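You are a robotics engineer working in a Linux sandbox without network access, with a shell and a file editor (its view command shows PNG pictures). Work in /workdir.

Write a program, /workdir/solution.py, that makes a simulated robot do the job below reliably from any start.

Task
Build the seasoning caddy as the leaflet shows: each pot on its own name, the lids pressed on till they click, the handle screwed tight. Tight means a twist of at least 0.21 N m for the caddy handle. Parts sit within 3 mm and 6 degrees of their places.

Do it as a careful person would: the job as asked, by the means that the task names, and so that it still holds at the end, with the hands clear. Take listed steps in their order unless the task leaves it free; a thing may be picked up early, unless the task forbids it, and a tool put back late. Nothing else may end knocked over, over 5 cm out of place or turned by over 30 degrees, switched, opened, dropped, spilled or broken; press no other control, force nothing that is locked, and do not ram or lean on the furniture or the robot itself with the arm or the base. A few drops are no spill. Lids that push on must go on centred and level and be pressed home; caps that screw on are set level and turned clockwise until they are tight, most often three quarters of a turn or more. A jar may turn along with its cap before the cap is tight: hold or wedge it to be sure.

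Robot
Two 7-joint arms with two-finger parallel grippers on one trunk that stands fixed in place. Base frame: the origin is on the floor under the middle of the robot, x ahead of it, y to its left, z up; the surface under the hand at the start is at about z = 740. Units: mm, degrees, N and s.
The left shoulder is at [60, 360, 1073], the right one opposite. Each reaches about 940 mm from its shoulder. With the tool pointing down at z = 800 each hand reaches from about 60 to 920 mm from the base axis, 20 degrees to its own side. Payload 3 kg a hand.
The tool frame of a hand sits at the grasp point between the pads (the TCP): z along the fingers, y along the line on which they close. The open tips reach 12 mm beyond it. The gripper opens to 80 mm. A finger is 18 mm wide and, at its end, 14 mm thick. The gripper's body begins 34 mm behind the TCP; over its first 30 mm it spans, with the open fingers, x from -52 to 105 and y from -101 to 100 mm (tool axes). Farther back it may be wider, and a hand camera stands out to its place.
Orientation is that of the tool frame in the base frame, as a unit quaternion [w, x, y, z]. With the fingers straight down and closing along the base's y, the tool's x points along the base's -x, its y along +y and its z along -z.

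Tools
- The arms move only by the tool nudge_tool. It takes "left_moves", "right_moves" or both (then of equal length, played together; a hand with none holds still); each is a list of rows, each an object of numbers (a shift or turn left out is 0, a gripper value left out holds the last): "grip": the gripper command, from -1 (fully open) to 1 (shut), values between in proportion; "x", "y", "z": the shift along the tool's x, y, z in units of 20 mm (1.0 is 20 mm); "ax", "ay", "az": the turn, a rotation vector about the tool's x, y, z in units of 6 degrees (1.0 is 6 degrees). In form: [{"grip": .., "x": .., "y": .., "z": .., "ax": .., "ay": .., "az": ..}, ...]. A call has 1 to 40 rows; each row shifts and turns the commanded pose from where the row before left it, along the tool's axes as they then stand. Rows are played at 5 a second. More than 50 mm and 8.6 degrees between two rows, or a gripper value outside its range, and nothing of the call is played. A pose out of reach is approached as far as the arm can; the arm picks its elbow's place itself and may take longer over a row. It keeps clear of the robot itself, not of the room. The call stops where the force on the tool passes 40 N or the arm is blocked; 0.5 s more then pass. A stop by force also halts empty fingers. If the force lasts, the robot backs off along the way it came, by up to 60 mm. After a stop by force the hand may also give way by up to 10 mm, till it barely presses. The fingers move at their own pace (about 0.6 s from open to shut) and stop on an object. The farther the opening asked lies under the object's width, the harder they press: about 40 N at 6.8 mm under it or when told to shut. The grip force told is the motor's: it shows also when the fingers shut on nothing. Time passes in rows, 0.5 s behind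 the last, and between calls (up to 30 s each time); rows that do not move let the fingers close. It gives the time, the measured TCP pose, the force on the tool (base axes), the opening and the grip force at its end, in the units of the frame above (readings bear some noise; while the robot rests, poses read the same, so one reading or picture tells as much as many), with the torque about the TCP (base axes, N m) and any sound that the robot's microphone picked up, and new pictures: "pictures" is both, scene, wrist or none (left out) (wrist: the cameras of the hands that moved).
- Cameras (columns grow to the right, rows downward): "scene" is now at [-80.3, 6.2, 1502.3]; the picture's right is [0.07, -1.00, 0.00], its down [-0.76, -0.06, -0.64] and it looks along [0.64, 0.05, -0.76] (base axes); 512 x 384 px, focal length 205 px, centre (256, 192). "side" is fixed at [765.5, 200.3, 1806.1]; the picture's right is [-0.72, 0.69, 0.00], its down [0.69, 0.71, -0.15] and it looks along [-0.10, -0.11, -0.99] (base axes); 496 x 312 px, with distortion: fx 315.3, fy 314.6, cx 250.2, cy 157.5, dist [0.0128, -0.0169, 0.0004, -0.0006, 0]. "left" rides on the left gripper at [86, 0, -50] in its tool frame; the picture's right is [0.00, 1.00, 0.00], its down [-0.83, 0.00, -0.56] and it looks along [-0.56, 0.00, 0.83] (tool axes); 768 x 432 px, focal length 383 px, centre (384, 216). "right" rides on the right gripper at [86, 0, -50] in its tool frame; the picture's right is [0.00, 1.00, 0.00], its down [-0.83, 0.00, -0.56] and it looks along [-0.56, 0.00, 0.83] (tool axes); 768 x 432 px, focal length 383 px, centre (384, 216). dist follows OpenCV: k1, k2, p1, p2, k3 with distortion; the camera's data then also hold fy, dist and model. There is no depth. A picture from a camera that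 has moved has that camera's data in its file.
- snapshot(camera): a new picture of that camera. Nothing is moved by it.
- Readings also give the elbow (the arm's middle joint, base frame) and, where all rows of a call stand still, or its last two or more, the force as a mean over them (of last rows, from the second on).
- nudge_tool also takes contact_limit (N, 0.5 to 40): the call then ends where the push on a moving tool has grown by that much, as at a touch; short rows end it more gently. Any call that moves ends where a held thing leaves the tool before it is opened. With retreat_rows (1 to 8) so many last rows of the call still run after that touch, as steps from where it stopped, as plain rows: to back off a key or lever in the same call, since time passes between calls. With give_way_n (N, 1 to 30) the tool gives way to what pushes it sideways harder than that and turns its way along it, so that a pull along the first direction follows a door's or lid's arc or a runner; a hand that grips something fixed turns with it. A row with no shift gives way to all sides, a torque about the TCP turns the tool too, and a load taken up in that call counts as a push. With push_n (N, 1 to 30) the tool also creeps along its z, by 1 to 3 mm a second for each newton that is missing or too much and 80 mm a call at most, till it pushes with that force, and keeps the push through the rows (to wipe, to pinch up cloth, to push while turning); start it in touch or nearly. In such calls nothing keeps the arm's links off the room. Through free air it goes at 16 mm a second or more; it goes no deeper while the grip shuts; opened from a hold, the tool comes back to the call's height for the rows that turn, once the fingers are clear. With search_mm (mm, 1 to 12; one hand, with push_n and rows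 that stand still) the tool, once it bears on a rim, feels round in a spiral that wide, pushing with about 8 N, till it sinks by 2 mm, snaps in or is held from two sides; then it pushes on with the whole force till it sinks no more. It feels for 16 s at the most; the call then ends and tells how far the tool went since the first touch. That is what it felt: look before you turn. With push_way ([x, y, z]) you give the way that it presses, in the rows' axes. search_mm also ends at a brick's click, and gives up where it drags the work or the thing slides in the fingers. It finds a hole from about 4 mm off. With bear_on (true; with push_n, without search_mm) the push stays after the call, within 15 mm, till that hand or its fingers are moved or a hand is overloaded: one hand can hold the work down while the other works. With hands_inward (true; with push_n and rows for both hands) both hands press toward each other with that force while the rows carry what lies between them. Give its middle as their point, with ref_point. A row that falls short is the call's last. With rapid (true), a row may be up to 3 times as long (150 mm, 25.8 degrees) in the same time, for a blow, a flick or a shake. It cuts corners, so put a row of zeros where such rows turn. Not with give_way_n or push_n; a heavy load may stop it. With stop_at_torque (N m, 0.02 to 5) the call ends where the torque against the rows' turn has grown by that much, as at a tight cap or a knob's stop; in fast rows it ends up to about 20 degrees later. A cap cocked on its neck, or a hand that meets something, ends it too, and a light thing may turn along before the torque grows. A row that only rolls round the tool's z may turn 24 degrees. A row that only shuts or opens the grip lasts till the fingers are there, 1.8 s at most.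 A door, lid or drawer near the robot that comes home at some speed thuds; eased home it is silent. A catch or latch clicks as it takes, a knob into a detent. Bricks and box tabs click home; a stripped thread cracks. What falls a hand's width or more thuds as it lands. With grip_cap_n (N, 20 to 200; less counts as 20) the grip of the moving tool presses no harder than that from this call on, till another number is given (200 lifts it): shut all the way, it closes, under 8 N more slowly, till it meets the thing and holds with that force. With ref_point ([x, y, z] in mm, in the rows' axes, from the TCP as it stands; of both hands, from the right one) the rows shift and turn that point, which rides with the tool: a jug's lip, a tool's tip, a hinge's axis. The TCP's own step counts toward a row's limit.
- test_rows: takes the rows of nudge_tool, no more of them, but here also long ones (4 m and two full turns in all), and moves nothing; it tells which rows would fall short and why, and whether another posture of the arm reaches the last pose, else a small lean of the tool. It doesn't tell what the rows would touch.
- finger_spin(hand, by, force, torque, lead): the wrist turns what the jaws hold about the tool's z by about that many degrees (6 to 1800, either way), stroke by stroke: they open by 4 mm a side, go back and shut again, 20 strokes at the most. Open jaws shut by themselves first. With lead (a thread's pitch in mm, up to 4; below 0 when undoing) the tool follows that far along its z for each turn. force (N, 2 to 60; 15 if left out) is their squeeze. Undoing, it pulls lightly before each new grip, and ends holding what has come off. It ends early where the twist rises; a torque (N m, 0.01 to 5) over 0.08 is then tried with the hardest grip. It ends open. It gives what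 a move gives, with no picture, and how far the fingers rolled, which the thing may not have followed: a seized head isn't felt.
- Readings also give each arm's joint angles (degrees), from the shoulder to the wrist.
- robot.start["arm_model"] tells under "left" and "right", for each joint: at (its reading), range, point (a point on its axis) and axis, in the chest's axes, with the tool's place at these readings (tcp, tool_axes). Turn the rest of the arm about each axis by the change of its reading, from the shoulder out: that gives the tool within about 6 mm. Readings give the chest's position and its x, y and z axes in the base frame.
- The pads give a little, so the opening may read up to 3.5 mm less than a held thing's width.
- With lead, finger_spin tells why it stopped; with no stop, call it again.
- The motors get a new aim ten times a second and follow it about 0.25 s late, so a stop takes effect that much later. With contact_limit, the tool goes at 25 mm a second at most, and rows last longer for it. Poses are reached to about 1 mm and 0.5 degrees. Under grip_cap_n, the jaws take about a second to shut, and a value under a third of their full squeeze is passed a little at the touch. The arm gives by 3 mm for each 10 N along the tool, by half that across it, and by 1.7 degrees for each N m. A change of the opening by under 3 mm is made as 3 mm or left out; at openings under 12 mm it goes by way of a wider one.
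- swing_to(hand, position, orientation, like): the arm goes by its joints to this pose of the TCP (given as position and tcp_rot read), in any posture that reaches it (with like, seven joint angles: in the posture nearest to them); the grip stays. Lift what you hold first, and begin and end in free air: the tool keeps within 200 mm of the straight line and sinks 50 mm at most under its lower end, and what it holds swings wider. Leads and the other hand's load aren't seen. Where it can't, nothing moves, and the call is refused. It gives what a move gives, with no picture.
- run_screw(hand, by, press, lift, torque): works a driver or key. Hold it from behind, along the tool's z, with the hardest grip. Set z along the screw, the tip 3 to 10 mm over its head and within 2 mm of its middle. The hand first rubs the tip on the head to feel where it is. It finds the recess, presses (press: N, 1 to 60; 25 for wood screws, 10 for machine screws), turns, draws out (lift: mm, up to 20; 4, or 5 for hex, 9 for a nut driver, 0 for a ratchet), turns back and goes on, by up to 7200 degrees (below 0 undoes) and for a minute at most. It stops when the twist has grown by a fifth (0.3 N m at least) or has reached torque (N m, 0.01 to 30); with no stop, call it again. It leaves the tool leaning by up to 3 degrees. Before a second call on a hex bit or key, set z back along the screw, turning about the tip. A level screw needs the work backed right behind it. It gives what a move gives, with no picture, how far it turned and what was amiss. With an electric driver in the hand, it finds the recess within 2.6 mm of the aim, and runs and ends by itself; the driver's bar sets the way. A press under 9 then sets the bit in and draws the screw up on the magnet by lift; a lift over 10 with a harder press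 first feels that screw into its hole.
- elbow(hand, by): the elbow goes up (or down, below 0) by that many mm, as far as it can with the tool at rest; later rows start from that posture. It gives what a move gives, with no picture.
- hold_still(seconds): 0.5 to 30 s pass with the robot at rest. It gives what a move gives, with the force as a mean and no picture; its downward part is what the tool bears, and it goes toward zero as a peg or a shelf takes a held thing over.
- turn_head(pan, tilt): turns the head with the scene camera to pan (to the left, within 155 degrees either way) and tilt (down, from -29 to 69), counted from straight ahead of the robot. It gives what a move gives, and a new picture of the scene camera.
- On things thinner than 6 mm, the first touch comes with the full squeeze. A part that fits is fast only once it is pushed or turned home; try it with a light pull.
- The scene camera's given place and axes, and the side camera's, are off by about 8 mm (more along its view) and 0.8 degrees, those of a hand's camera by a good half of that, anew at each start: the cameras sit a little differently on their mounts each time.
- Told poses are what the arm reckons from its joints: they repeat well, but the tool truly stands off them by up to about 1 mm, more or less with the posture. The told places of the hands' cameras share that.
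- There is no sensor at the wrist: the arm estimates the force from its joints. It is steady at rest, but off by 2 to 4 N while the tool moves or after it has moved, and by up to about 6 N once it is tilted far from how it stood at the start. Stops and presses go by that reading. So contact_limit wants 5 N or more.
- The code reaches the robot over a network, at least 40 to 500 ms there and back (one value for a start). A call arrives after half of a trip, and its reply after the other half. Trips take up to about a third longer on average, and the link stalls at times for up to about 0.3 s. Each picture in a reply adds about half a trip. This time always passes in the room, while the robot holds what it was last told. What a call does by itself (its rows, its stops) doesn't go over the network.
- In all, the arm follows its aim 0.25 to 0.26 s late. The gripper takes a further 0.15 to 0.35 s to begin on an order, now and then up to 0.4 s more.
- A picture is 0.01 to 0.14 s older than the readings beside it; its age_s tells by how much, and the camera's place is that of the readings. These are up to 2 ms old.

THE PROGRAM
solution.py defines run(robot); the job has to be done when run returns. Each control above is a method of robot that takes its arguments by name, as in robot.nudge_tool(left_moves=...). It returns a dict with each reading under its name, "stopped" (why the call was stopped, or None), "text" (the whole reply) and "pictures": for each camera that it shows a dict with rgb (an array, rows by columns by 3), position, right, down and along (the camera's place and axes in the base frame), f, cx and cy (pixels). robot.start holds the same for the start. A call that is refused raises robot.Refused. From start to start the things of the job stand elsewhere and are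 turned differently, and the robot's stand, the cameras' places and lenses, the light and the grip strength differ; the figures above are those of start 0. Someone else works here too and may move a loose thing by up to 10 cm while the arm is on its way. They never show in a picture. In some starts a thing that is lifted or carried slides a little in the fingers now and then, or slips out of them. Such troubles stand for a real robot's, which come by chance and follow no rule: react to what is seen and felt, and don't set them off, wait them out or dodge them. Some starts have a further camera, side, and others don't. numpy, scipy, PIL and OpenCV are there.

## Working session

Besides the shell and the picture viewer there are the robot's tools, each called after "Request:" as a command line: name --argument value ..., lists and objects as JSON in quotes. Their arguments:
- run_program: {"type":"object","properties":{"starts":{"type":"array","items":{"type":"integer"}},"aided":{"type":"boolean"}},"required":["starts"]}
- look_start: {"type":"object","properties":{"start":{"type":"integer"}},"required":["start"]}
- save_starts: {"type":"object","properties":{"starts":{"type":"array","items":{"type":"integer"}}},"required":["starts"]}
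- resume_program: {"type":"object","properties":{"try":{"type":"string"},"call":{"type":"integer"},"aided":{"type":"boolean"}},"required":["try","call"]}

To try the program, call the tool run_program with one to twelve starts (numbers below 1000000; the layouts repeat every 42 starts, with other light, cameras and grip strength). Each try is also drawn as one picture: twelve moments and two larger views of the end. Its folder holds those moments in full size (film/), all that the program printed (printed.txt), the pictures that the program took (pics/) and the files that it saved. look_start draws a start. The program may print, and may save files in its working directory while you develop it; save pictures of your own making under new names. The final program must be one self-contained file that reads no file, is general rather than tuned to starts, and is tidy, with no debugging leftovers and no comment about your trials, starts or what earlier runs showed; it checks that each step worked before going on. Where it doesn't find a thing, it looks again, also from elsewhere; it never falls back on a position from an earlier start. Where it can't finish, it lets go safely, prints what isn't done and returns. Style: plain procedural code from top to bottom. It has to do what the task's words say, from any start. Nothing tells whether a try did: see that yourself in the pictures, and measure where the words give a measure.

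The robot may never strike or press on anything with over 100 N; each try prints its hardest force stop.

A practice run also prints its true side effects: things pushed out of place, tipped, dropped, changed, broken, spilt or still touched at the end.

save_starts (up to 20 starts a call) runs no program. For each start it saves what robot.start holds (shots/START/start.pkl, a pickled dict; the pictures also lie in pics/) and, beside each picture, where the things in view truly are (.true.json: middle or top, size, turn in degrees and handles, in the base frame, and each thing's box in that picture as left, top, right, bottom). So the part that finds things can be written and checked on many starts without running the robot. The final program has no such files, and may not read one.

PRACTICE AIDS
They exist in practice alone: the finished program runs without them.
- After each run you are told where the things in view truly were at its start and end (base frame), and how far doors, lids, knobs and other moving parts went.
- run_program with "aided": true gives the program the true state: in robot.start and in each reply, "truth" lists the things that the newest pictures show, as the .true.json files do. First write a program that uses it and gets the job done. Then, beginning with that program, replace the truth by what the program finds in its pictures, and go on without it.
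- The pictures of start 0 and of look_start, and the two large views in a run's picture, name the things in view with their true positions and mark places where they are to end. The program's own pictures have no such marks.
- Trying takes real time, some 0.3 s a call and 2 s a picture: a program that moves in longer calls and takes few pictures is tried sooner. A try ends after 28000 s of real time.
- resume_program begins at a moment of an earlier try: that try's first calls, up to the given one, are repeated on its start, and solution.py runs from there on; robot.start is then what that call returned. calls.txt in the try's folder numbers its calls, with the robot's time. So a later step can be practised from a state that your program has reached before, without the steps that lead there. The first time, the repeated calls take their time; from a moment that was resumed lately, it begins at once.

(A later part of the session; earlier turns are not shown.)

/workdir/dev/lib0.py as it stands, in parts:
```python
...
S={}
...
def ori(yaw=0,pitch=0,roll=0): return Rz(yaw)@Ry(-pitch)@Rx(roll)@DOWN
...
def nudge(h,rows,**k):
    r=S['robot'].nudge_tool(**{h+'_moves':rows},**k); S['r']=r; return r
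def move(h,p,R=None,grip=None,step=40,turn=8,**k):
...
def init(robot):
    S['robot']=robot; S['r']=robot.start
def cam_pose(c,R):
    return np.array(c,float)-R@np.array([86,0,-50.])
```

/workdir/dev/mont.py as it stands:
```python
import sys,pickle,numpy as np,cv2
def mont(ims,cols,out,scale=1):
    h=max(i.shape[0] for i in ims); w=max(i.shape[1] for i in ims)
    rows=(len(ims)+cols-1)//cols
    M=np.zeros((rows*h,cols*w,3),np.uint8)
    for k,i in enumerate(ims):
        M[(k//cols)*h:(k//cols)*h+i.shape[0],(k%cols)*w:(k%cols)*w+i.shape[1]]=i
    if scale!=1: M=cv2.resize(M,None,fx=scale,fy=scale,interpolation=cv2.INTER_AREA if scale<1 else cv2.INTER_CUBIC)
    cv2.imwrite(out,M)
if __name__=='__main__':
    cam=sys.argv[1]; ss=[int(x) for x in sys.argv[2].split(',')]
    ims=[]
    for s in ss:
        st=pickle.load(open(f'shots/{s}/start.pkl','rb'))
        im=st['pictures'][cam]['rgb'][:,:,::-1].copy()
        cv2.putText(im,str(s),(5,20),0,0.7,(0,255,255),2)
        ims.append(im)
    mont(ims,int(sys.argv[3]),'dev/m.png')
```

View /workdir/dev/m1.png

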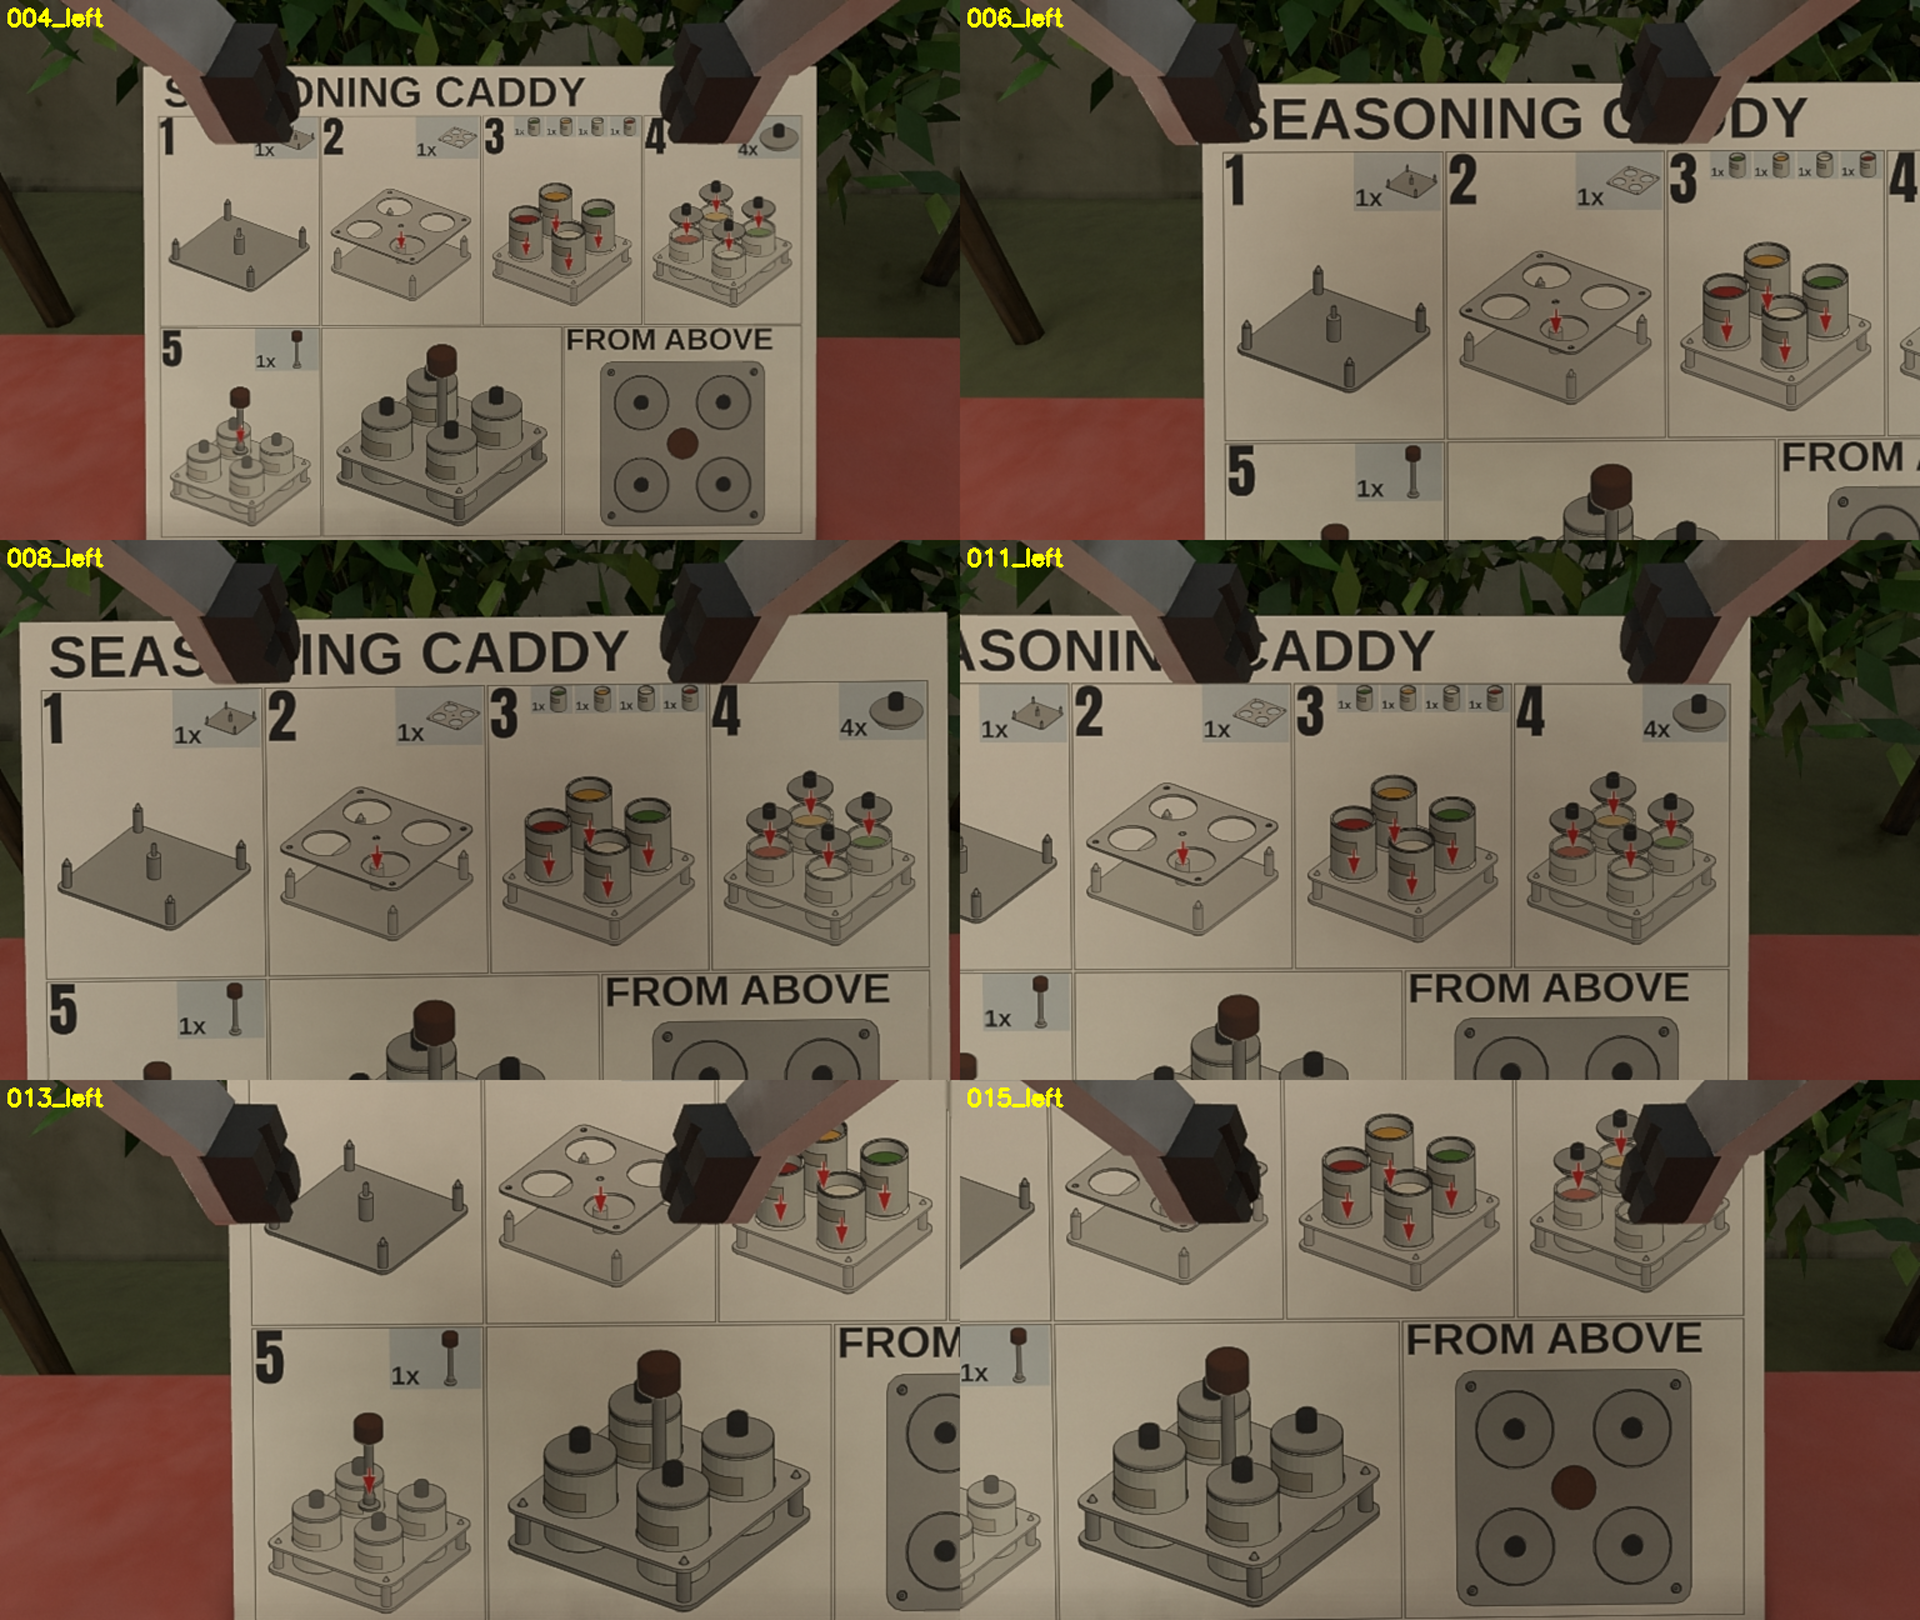

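View /workdir/dev/m.png

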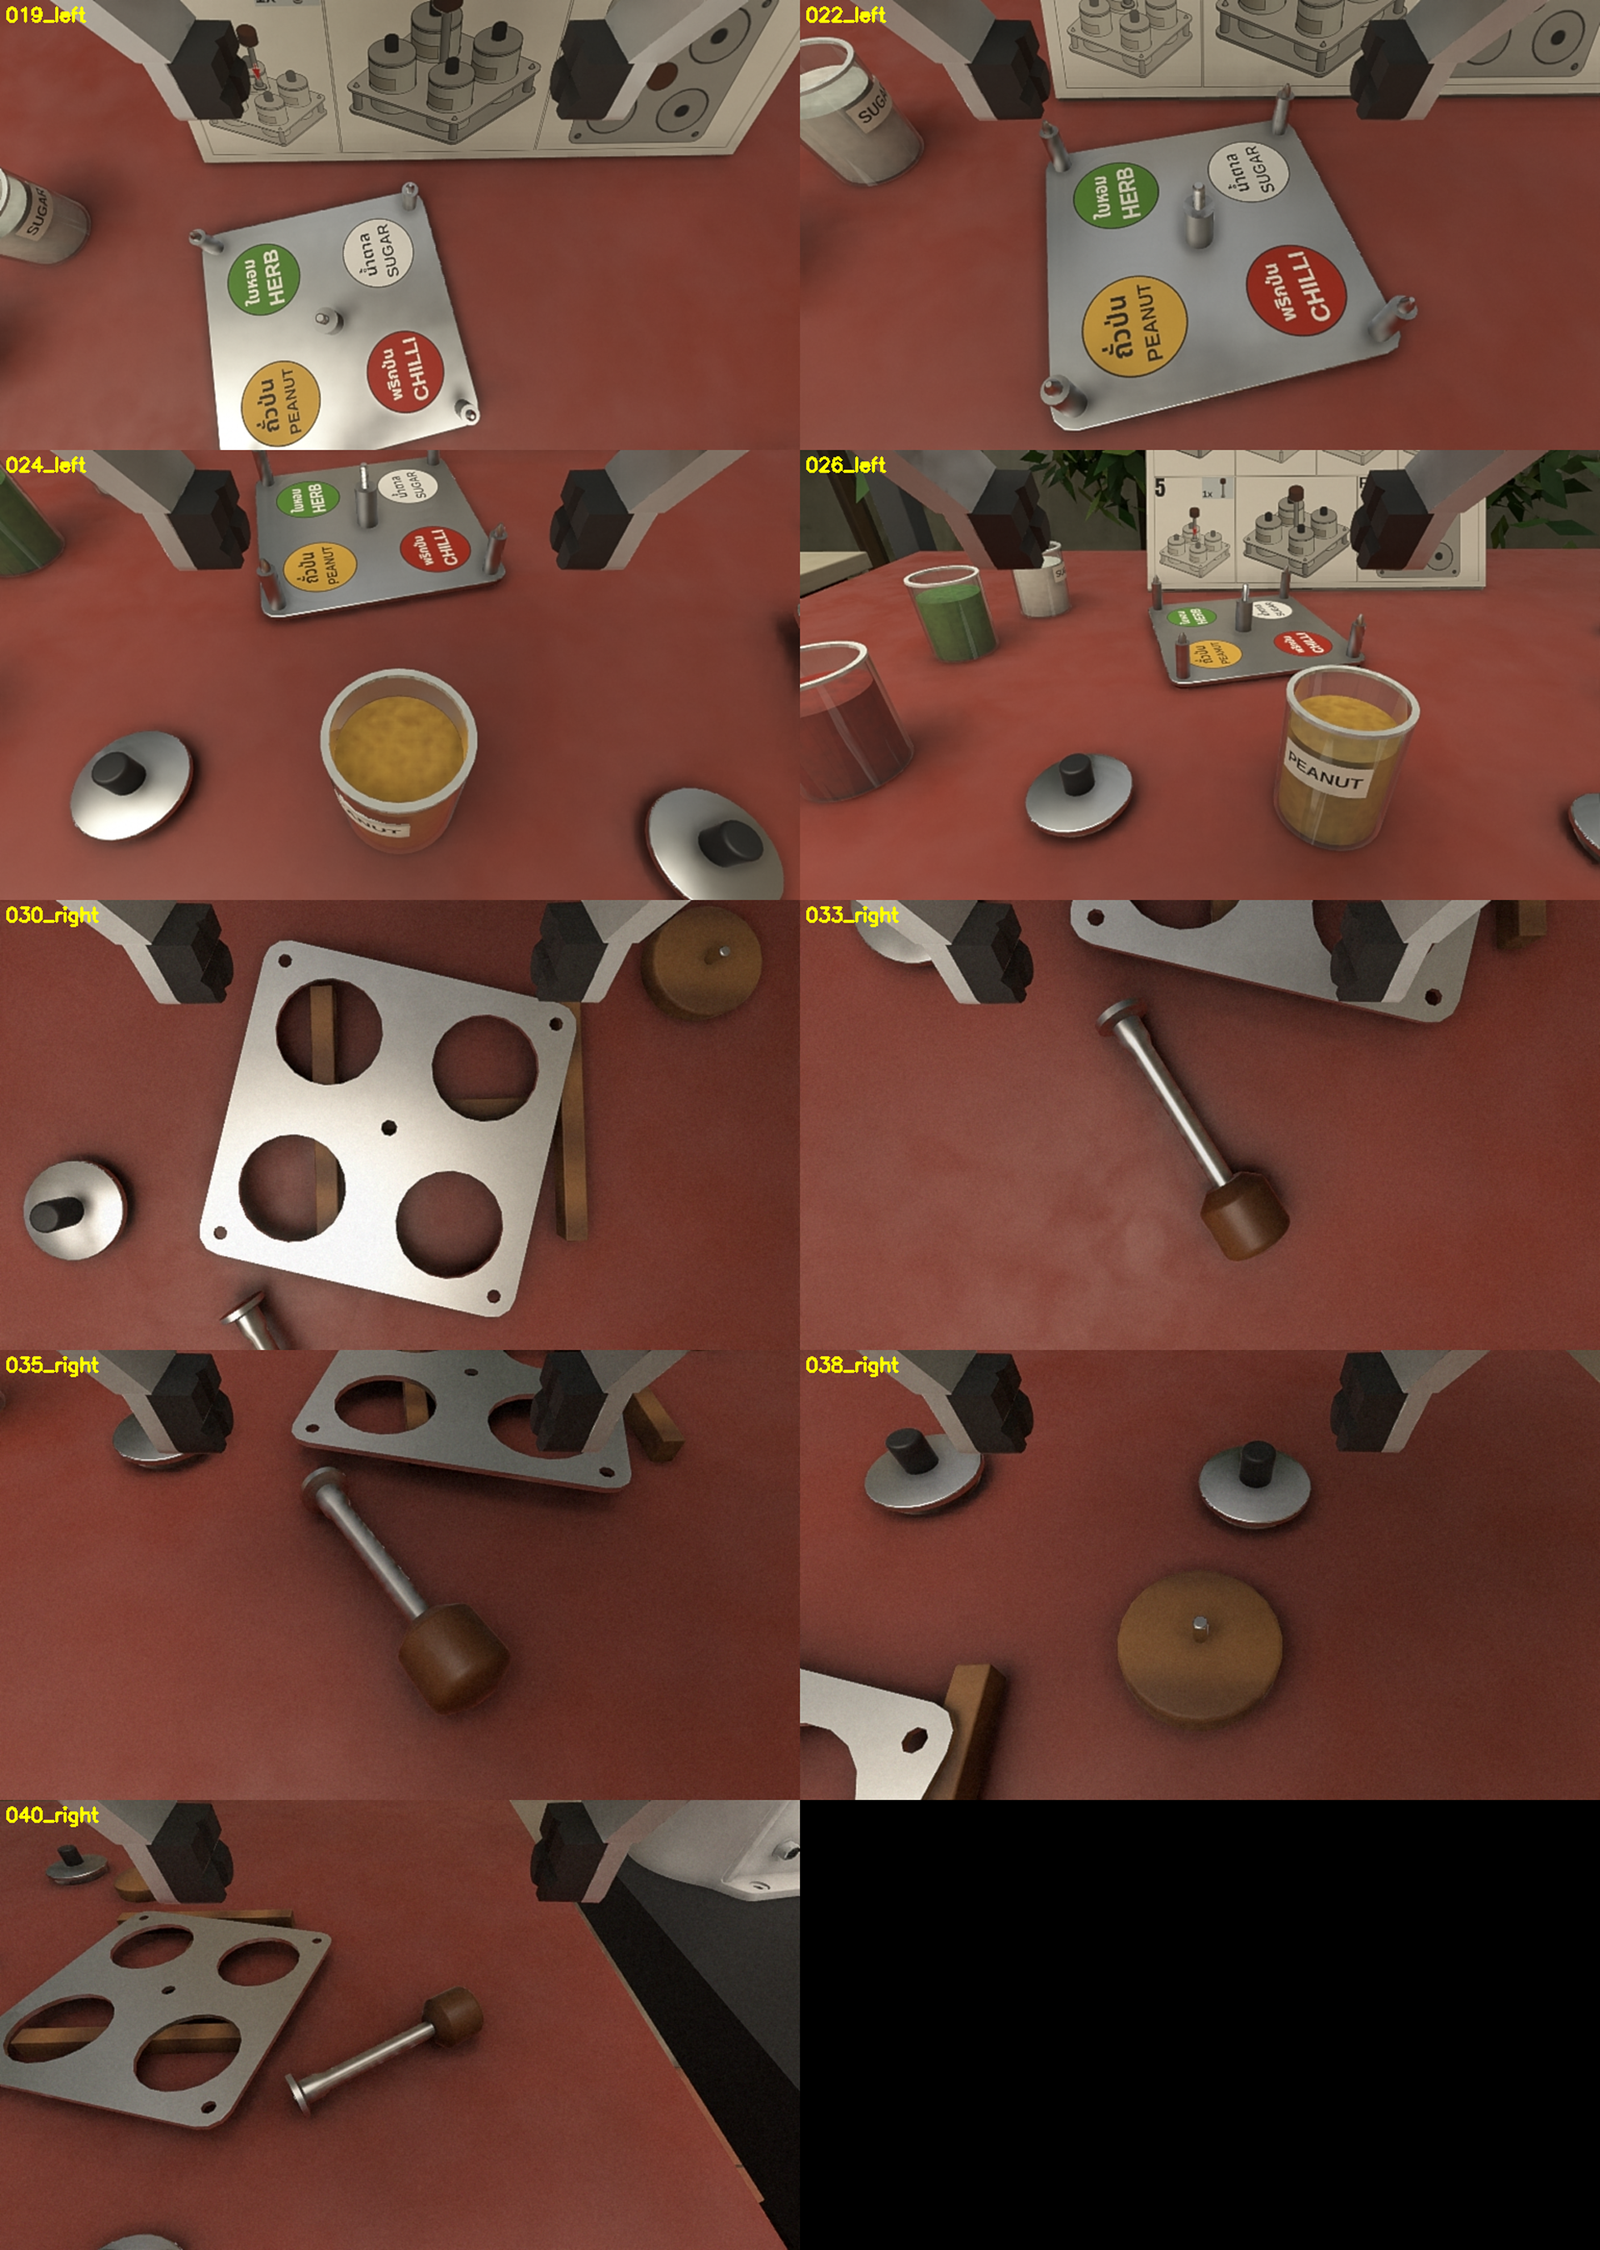

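```bash
cd /workdir; cat > dev/ov2.py <<'E'
import json,pickle,glob,numpy as np
from scipy.spatial.transform import Rotation as Rot
for s in list(range(44))+[84]:
    st=pickle.load(open(f'shots/{s}/start.pkl','rb'))
    th={}
    for f in glob.glob(f'shots/{s}/pics/*.true.json'):
        for t in json.load(open(f))['things']: th[t['name']]=t
    o=f"{s} "
    for h in ('left','right'):
        p=st['pictures'][h]; q=st[h+'_tcp_rot']; R=Rot.from_quat([q[1],q[2],q[3],q[0]]).as_matrix()
        o+=f"{p['rgb'].shape[:2]} f{p['f']} {'D' if 'dist' in p else ''}{np.round(R.T@(p['position']-st[h+'_position'])).astype(int)} {np.round(R.T@p['along'],2)[[0,2]]} " if h=='left' else f"f{p['f']} "
    p=st['pictures']['scene']; o+=f"sc f{p['f']} {'D' if 'dist' in p else ''} {'side' in st['pictures']} ch{st['chest position']}"
    o+=f" pl t{th['caddy well plate']['tilt']} h t{th['caddy handle']['tilt']} tilts{[k for k,t in th.items() if t['tilt'] and k not in('caddy well plate','caddy handle')]}"
    print(o)
print(set(json.dumps(t['size'])+t['name'] for f in glob.glob('shots/*/pics/*.true.json') for t in json.load(open(f))['things']))
E
python3 dev/ov2.py
```

```text
0 (432, 768) f383.2 [ 86   1 -51] [-0.56  0.83] f383.2 sc f204.7  True ch[0.1, 0.0, 1072.9] pl t0 h t88 tilts[]
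1 (432, 768) f383.2 [ 88  -1 -51] [-0.56  0.83] f383.2 sc f206.9  True ch[-0.1, -0.0, 1073.1] pl t0 h t88 tilts[]
2 (432, 768) f383.2 [ 87   0 -51] [-0.56  0.83] f383.2 sc f214.3  True ch[0.1, 0.2, 1073.0] pl t0 h t95 tilts[]
3 (432, 768) f383.2 [ 87   1 -50] [-0.56  0.83] f383.2 sc f244.3  True ch[-0.1, 0.1, 1072.9] pl t0 h t94 tilts[]
4 (432, 768) f383.2 [ 87   0 -51] [-0.56  0.83] f383.2 sc f201.5  True ch[0.2, -0.1, 1073.1] pl t0 h t88 tilts[]
5 (432, 768) f383.2 [ 87  -1 -51] [-0.56  0.83] f383.2 sc f251.6  True ch[0.0, 0.1, 1072.8] pl t0 h t88 tilts[]
6 (432, 768) f383.2 [ 85  -1 -51] [-0.56  0.83] f383.2 sc f210.8  True ch[-0.1, -0.1, 1073.2] pl t0 h t88 tilts[]
7 (432, 768) f383.2 [ 86  -1 -51] [-0.56  0.83] f383.2 sc f191.0  True ch[-0.1, 0.0, 1073.0] pl t0 h t88 tilts[]
8 (432, 768) f383.2 [ 87   0 -51] [-0.56  0.83] f383.2 sc f230.9  True ch[0.2, -0.0, 1073.2] pl t6 h t87 tilts[]
9 (432, 768) f383.2 [ 86   1 -51] [-0.56  0.83] f383.2 sc f197.1  True ch[0.1, 0.1, 1072.9] pl t0 h t88 tilts[]
10 (432, 768) f383.2 [ 85   0 -51] [-0.56  0.83] f383.2 sc f240.0  True ch[0.1, 0.1, 1073.0] pl t0 h t88 tilts[]
11 (432, 768) f383.2 [ 86   1 -51] [-0.56  0.83] f383.2 sc f258.8  True ch[-0.1, -0.1, 1073.0] pl t0 h t88 tilts[]
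12 (432, 768) f383.2 [ 86  -1 -51] [-0.56  0.83] f383.2 sc f206.3  True ch[0.2, 0.1, 1073.0] pl t0 h t87 tilts[]
13 (432, 768) f383.2 [ 88  -1 -51] [-0.56  0.83] f383.2 sc f192.9  True ch[-0.1, 0.1, 1073.1] pl t0 h t88 tilts[]
14 (432, 768) f383.2 [ 85   0 -51] [-0.56  0.83] f383.2 sc f245.7  True ch[0.1, 0.1, 1072.9] pl t0 h t88 tilts[]
15 (432, 768) f383.2 [ 85   0 -51] [-0.56  0.83] f383.2 sc f252.1  True ch[0.1, -0.1, 1073.2] pl t0 h t87 tilts[]
16 (432, 768) f383.2 [ 86  -1 -51] [-0.56  0.83] f383.2 sc f196.1  True ch[0.0, -0.1, 1073.0] pl t0 h t88 tilts[]
17 (432, 768) f383.2 [ 87  -1 -51] [-0.56  0.83] f383.2 sc f233.8  True ch[-0.1, -0.1, 1072.9] pl t0 h t87 tilts[]
18 (432, 768) f383.2 [ 85   0 -51] [-0.56  0.83] f383.2 sc f199.7  True ch[-0.0, -0.1, 1073.2] pl t0 h t88 tilts[]
19 (432, 768) f383.2 [ 87   0 -51] [-0.56  0.83] f383.2 sc f258.6  True ch[-0.0, 0.1, 1073.0] pl t0 h t88 tilts[]
20 (432, 768) f383.2 [ 87   0 -51] [-0.56  0.83] f383.2 sc f202.9  True ch[-0.0, 0.0, 1073.0] pl t0 h t87 tilts[]
21 (432, 768) f383.2 [ 86   1 -51] [-0.56  0.83] f383.2 sc f260.4  True ch[-0.1, -0.0, 1073.1] pl t0 h t88 tilts[]
22 (432, 768) f383.2 [ 86  -1 -51] [-0.56  0.83] f383.2 sc f210.9  True ch[0.0, -0.1, 1073.1] pl t0 h t88 tilts[]
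23 (432, 768) f383.2 [ 85   0 -51] [-0.56  0.83] f383.2 sc f193.1  True ch[0.1, -0.0, 1073.2] pl t0 h t87 tilts[]
24 (432, 768) f383.2 [ 87  -1 -51] [-0.56  0.83] f383.2 sc f246.0  True ch[-0.2, 0.1, 1073.1] pl t0 h t88 tilts[]
25 (432, 768) f383.2 [ 87  -1 -51] [-0.56  0.83] f383.2 sc f223.9  True ch[-0.1, -0.1, 1073.0] pl t7 h t88 tilts[]
26 (432, 768) f383.2 [ 86  -1 -51] [-0.56  0.83] f383.2 sc f251.6  True ch[-0.0, -0.1, 1073.0] pl t0 h t88 tilts[]
27 (432, 768) f383.2 [ 86   1 -51] [-0.56  0.83] f383.2 sc f242.0  True ch[0.1, 0.0, 1073.1] pl t6 h t88 tilts[]
28 (432, 768) f383.2 [ 87  -1 -51] [-0.56  0.83] f383.2 sc f221.6  True ch[0.1, -0.1, 1073.2] pl t0 h t88 tilts[]
29 (432, 768) f383.2 [ 85   1 -51] [-0.56  0.83] f383.2 sc f208.5  True ch[0.1, -0.0, 1073.2] pl t0 h t97 tilts[]
30 (432, 768) f383.2 [ 87  -1 -51] [-0.56  0.83] f383.2 sc f192.5  True ch[-0.1, -0.1, 1073.0] pl t0 h t88 tilts[]
31 (432, 768) f383.2 [ 85   0 -51] [-0.56  0.83] f383.2 sc f211.8  True ch[-0.0, -0.2, 1073.1] pl t5 h t88 tilts[]
32 (432, 768) f383.2 [ 88   1 -50] [-0.56  0.83] f383.2 sc f200.9  True ch[0.1, 0.1, 1073.0] pl t7 h t87 tilts[]
33 (432, 768) f383.2 [ 87   0 -51] [-0.56  0.83] f383.2 sc f220.2  True ch[-0.1, -0.0, 1072.9] pl t5 h t87 tilts[]
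34 (432, 768) f383.2 [ 85   0 -51] [-0.56  0.83] f383.2 sc f259.4  True ch[-0.0, -0.0, 1073.1] pl t0 h t88 tilts[]
35 (432, 768) f383.2 [ 85   0 -51] [-0.56  0.83] f383.2 sc f263.3  True ch[0.0, 0.0, 1073.0] pl t0 h t88 tilts[]
36 (432, 768) f383.2 [ 86  -1 -51] [-0.56  0.83] f383.2 sc f229.3  True ch[-0.1, -0.0, 1072.9] pl t0 h t87 tilts[]
37 (432, 768) f383.2 [ 87   0 -50] [-0.56  0.83] f383.2 sc f239.3  True ch[0.2, -0.0, 1073.1] pl t0 h t87 tilts[]
38 (432, 768) f383.2 [ 87  -1 -51] [-0.56  0.83] f383.2 sc f239.0  True ch[-0.1, 0.0, 1073.0] pl t0 h t88 tilts[]
39 (432, 768) f383.2 [ 86  -1 -50] [-0.56  0.83] f383.2 sc f193.3  True ch[-0.0, -0.1, 1073.0] pl t0 h t87 tilts[]
40 (432, 768) f383.2 [ 88   0 -51] [-0.56  0.83] f383.2 sc f222.3  True ch[-0.2, -0.0, 1072.9] pl t7 h t87 tilts[]
41 (432, 768) f383.2 [ 87   0 -51] [-0.56  0.83] f383.2 sc f229.6  True ch[0.1, -0.1, 1072.9] pl t0 h t87 tilts[]
42 (432, 768) f383.2 [ 85   0 -51] [-0.56  0.83] f383.2 sc f193.7  True ch[-0.1, -0.1, 1073.0] pl t0 h t88 tilts[]
43 (432, 768) f383.2 [ 83   0 -48] [-0.56  0.83] f383.2 sc f222.5  True ch[0.0, -0.0, 1073.0] pl t0 h t88 tilts[]
84 (432, 768) f383.2 [ 87   0 -51] [-0.56  0.83] f383.2 sc f240.2  True ch[-0.0, -0.0, 1072.9] pl t0 h t88 tilts[]
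{'[54.0, 54.0, 70.0]peanut seasoning pot', '[144.0, 140.0, 14.0]wooden plate rest', '[54.0, 54.0, 70.0]herb seasoning pot', '[54.0, 54.0, 28.0]seasoning pot lid', '[168.0, 168.0, 3.0]caddy well plate', '[54.0, 54.0, 70.0]chilli seasoning pot', '[54.0, 54.0, 70.0]sugar seasoning pot', '[32.0, 32.0, 117.0]caddy handle', '[420.0, 193.0, 265.0]caddy leaflet', '[168.0, 168.0, 52.0]caddy base', '[60.0, 60.0, 23.0]wooden peg stand'}
```

View /workdir/runs/004_start0/film.png

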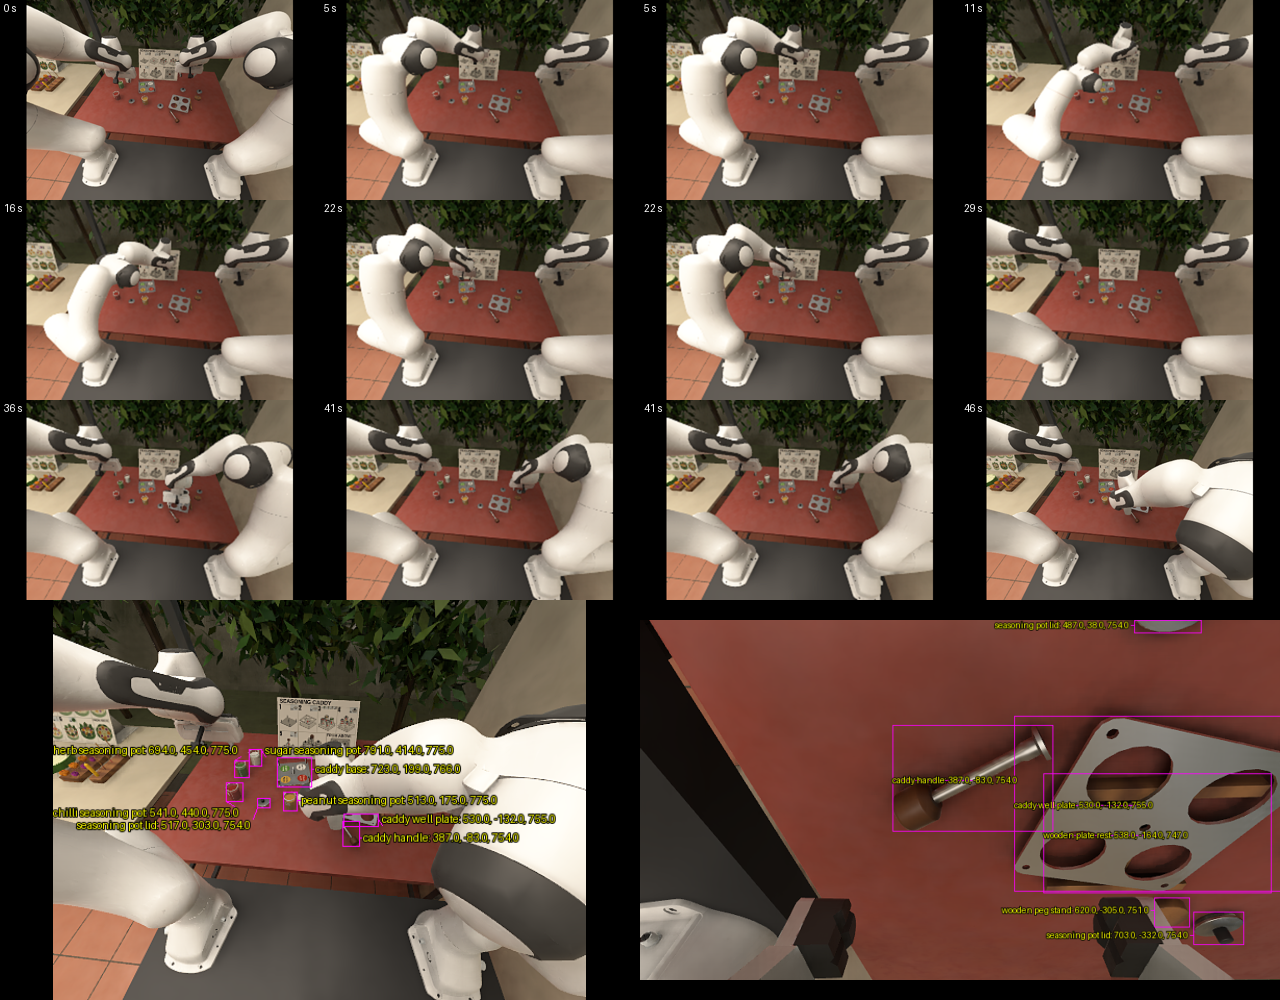

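```bash
cd /workdir; df -h . | tail -1; cat >> dev/lib0.py <<'E'
LOG=[]
def snap(c,name=None):
    r=S['robot'].snapshot(camera=c)
    p=dict(r['pictures'][c]); p['cam']=c; p['name']=name
    p['read']={k:v for k,v in S['r'].items() if k not in('pictures','text','arm_model')}
    p['truth']=r.get('truth')
    LOG.append(p)
    return p
def dump(): pickle.dump(LOG,open('log.pkl','wb'))
def aim(target,dist,R):
    """TCP pose at which the camera has target at the picture's middle"""
    return cam_pose(np.array(target,float)-dist*(R@np.array([-.562,0,.827])),R)
def thing(name,r=None):
    return [t for t in (r or S['robot'].start)['truth'] if name in t['name']]
E
cat dev/lib0.py > solution.py; cat >> solution.py <<'E'
def run(robot):
    init(robot)
    move('left',[450,450,1050],ori())
    b=np.array(thing('base')[0]['centre']); b[2]=743
    for yaw,pit,d in [(0,-20,230),(45,0,220),(90,-20,220),(135,-10,220),(90,0,220),(0,10,220),(-45,-20,200),(-80,0,220),(0,-34,260)]:
        R=ori(yaw,pit); move('right',aim(b,d,R),R); snap('right','base')
    b=np.array(thing('well plate')[0]['centre']); b[2]=757
    for yaw,pit,d in [(0,-20,230),(60,0,220),(120,-20,220),(30,-34,200),(-45,-20,200),(-90,0,220)]:
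        R=ori(yaw,pit); move('right',aim(b,d,R),R); snap('right','plate')
    b=np.array(thing('handle')[0]['centre'])
    for yaw,pit,d in [(-20,-20,170),(60,0,170),(120,10,170),(30,-34,170),(-60,10,170)]:
        R=ori(yaw,pit); move('right',aim(b,d,R),R); snap('right','handle')
    move('right',[500,-300,1000],ori())
    b=np.array(thing('peanut')[0]['centre'])
    for yaw,pit,d in [(0,-20,190),(60,0,190),(-60,15,190),(-120,-20,190),(-30,25,200)]:
        R=ori(yaw,pit); move('left',aim(b,d,R),R); snap('left','pot')
    # gripper from the side
    move('left',[560,300,1000],ori())
    R=ori(-90,50)
    move('left',aim([520,-100,1010],330,R),R)
    for g,yaw in [(-1,0),(-1,90),(1,90),(0,90)]:
        move('right',[520,-100,960],ori(yaw),grip=g); nudge('right',[{'grip':g}]); snap('left','gripper'); snap('right','own')
    dump()
E
```

```text
/dev/vda        252G  1.6G   80G   2% /
```

Request:
run_program --starts '[36]' --aided true

```text
start 36: the program ran to its end; ended at 96 s after 70 calls; force stops 0; side effects: none; picture: runs/005_start36/film.png
truly, at the start (base frame, mm): caddy base middle [531.0, 8.0, 766.0], turned -114.0 degrees; caddy well plate middle [630.0, -220.0, 755.0], turned -90.0 degrees; chilli seasoning pot middle [655.0, 378.0, 775.0], turned -68.0 degrees; sugar seasoning pot middle [874.0, 308.0, 775.0], turned -37.0 degrees; peanut seasoning pot middle [722.0, 239.0, 775.0], turned -94.0 degrees; herb seasoning pot middle [483.0, 195.0, 775.0], turned 58.0 degrees; seasoning pot lid middle [748.0, -21.0, 754.0], turned 124.0 degrees; seasoning pot lid middle [615.0, 226.0, 754.0], turned 59.0 degrees; seasoning pot lid middle [757.0, -368.0, 754.0], turned 162.0 degrees; seasoning pot lid middle [777.0, -229.0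, 754.0], turned 40.0 degrees; caddy handle middle [543.0, -374.0, 754.0], turned 23.0 degrees; wooden plate rest middle [630.0, -220.0, 747.0], turned -90.0 degrees; wooden peg stand middle [620.0, -355.0, 751.0], turned -90.0 degrees
truly, at the end (base frame, mm): caddy base middle [531.0, 8.0, 766.0], turned -114.0 degrees; caddy well plate middle [630.0, -220.0, 755.0], turned -90.0 degrees; chilli seasoning pot middle [655.0, 378.0, 775.0], turned -68.0 degrees; sugar seasoning pot middle [874.0, 308.0, 775.0], turned -37.0 degrees; peanut seasoning pot middle [722.0, 239.0, 775.0], turned -94.0 degrees; herb seasoning pot middle [483.0, 195.0, 775.0], turned 58.0 degrees; seasoning pot lid middle [748.0, -21.0, 754.0], turned 124.0 degrees; seasoning pot lid middle [615.0, 226.0, 754.0], turned 59.0 degrees; seasoning pot lid middle [757.0, -368.0, 754.0], turned 162.0 degrees; seasoning pot lid middle [777.0, -229.0, 754.0], turned 40.0 degrees; caddy handle middle [543.0, -374.0, 754.0], turned 23.0 degrees; wooden plate rest middle [630.0, -220.0, 747.0], turned -90.0 degrees; wooden peg stand middle [620.0, -355.0, 751.0], turned -90.0 degrees
0.   0.2 -0.9] 0.4 None F [-0.5, -0.5, 0.5] gap 79.9 0.1 J [30.8, 23.1, -13.7, 117.1, 7.8, 40.6, 101.9]
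move right [ 563.7 -381.5  842.4] err [-1.5  0.5  0.4] 0.18 None F [0.1, -0.7, 1.3] gap 79.9 0.1 J [2.2, 22.9, -6.2, 121.8, 9.4, 55.1, 9.1]
move right [ 538.2 -382.3  844.6] err [ 0.8 -0.2  0.5] 0.3 None F [1.2, -0.9, 0.5] gap 79.9 0.0 J [-6.6, 12.9, 3.6, 141.6, -1.8, 25.3, -61.6]
move right [ 555.6 -395.8  841.6] err [-0.4  0.5 -0.1] 0.23 None F [-2.5, 0.2, 0.2] gap 79.9 0.1 J [-23.1, 17.8, 17.0, 133.8, 4.8, 35.3, -130.6]
move right [ 580.  -352.6  834.4] err [ 0.4 -0.3 -0.1] 0.47 None F [-0.9, -1.3, 0.8] gap 79.9 0.1 J [9.2, 32.7, -4.2, 107.4, -11.7, 71.6, -17.7]
move right [ 530.4 -352.2  841.6] err [-0.1 -0.4 -0.2] 0.15 None F [1.0, -0.6, 0.6] gap 79.9 0.2 J [25.1, 12.9, -22.8, 145.8, -12.6, 18.1, 74.8]
move right [ 500. -300. 1000.] err [ 0.8 -0.7  0.7] 0.38 None F [-1.2, -1.3, -1.4] gap 79.9 0.0 J [25.9, -12.7, -18.2, 143.3, -5.0, 49.2, 11.3]
move left [739.1 239.  882.8] err [-0.1 -0.4  1.4] 0.31 None F [-1.9, -1.4, 1.1] gap 79.9 0.0 J [9.7, 51.1, -0.7, 65.6, 3.5, 83.3, 8.3]
move left [711.6 221.  882.1] err [ 0.3  1.  -0.5] 0.54 None F [-0.8, -1.9, 0.1] gap 79.9 0.1 J [22.8, 33.7, -12.2, 100.4, 9.5, 46.4, 66.3]
move left [698.1 280.4 873.1] err [-0.3  0.1 -0.6] 0.48 None F [-0.4, -1.3, -1.8] gap 79.9 0.1 J [-14.4, 30.0, 20.6, 113.2, 5.1, 30.5, -61.6]
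move left [713.4 224.2 882.8] err [0.1 0.5 0.6] 0.37 None F [0.0, 1.1, -0.7] gap 79.9 0.0 J [5.0, 32.9, 11.3, 102.4, -36.5, 46.0, -79.9]
move left [659.  275.3 868.4] err [-0.  -0.4 -0. ] 0.51 None F [3.3, -0.6, 0.3] gap 79.9 0.1 J [-15.4, 24.8, 23.7, 130.6, 12.0, 3.4, -37.3]
move left [ 560.  300. 1000.] err [-0.3  0.6  0. ] 0.34 None F [0.4, -1.8, -1.1] gap 79.9 0.2 J [-0.9, -2.5, 7.7, 132.7, 0.4, 49.8, 6.2]
move left [ 520.   134.7 1077.1] err [ 1.5 -0.3  0.8] 0.42 None F [0.4, 0.8, -1.4] gap 79.9 0.0 J [18.1, -9.0, -4.6, 135.3, 60.2, 57.8, -112.9]
move right [ 520. -100.  960.] err [-0.6 -1.2  0.3] 0.38 None F [0.1, -1.6, -0.1] gap 79.9 0.0 J [35.2, 5.0, -5.8, 130.1, 0.6, 44.9, 28.7]
move right [ 520. -100.  960.] err [-0.5 -0.2 -0.4] 0.08 None F [-0.5, -1.5, 0.7] gap 79.9 0.1 J [29.9, 5.1, -0.4, 129.9, 0.0, 45.0, -60.6]
move right [ 520. -100.  960.] err [ 0.4 -0.1 -0.4] 0.23 None F [-0.6, -1.2, 0.9] gap 0.0 19.7 J [29.9, 5.3, -0.5, 129.8, 0.0, 45.0, -60.5]
move right [ 520. -100.  960.] err [-0.5  0.1  0.6] 0.23 None F [0.1, -0.6, -0.3] gap 40.0 0.0 J [29.9, 5.0, -0.4, 129.9, 0.0, 45.1, -60.4]
```

```bash
cd /workdir; cat > dev/ml.py <<'E'
import sys,cv2,pickle
sys.path.insert(0,'/workdir/dev')
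from mont import mont
L=pickle.load(open(sys.argv[1]+'/log.pkl','rb')); cols=int(sys.argv[2]); sc=float(sys.argv[3])
ims=[]
for i,p in enumerate(L):
    if p['name'] in sys.argv[4:] or str(i) in sys.argv[4:]:
        im=p['rgb'][::-1,::-1,::-1].copy() if p['cam'] in('left','right') else p['rgb'][:,:,::-1].copy()
        cv2.putText(im,f"{i} {p['name']}",(5,20),0,0.6,(0,255,255),2); ims.append(im)
mont(ims,cols,'/workdir/dev/m.png',sc)
E
python3 dev/ml.py runs/005_start36 2 1 gripper own; python3 - <<'E'
import pickle,numpy as np
from scipy.spatial.transform import Rotation as Rot
L=pickle.load(open('/workdir/runs/005_start36/log.pkl','rb'))
for p in L[::2]:
    h=p['cam'];r=p['read'];q=r[h+'_tcp_rot']; R=Rot.from_quat([q[1],q[2],q[3],q[0]]).as_matrix()
    print(h,np.round(R.T@(p['position']-r[h+'_position']),1),np.round(R.T@p['along'],4),np.round(R.T@p['right'],4))
E
```

```text
right [ 85.8   0.6 -50. ] [-0.5632  0.0033  0.8263] [ 0.0013  1.     -0.0032]
right [ 85.9  -0.5 -50.1] [-0.5639 -0.0011  0.8259] [-2.8e-03  1.0e+00 -6.0e-04]
right [ 85.8  -0.5 -50.2] [-5.623e-01 -1.000e-04  8.269e-01] [0.0018 1.     0.0013]
right [ 85.7   0.1 -49.7] [-0.5634  0.0015  0.8262] [ 2.0e-04  1.0e+00 -1.7e-03]
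right [ 85.    0.4 -49.9] [-0.5622 -0.0009  0.827 ] [-2.6e-03  1.0e+00 -7.0e-04]
right [ 86.    0.  -49.9] [-0.5638 -0.0024  0.8259] [-4.9e-03  1.0e+00 -5.0e-04]
right [ 85.7  -0.3 -49.7] [-0.5637  0.001   0.826 ] [ 1.200e-03  9.999e-01 -5.000e-04]
right [ 86.7   0.4 -49.8] [-5.630e-01  1.000e-04  8.265e-01] [-0.0038  1.     -0.0028]
right [ 85.9  -0.2 -50. ] [-0.5631 -0.0021  0.8264] [-4.5e-03  1.0e+00 -5.0e-04]
right [ 85.7  -0.2 -50. ] [-0.5636  0.001   0.8261] [ 1.4e-03  1.0e+00 -3.0e-04]
left [ 85.1  -1.3 -49.7] [-0.5623  0.      0.8269] [-1.e-03  1.e+00 -7.e-04]
left [ 84.2  -0.6 -51. ] [-0.5606  0.0024  0.8281] [ 3.0e-04  1.0e+00 -2.6e-03]
left [ 85.3  -0.2 -50.3] [-0.5617 -0.0027  0.8273] [-3.8e-03  1.0e+00  6.0e-04]
right [ 86.    0.3 -49.8] [-5.626e-01 -1.000e-04  8.267e-01] [-0.0028  1.     -0.0017]
right [ 85.7  -0.4 -49.8] [-0.5627 -0.0009  0.8266] [-8.e-04  1.e+00  5.e-04]
right [ 86.   -0.2 -50. ] [-0.5626 -0.0029  0.8268] [-8.e-04  1.e+00  3.e-03]
right [ 86.2  -0.1 -50. ] [-0.5626 -0.0028  0.8268] [-0.001   1.      0.0029]
```

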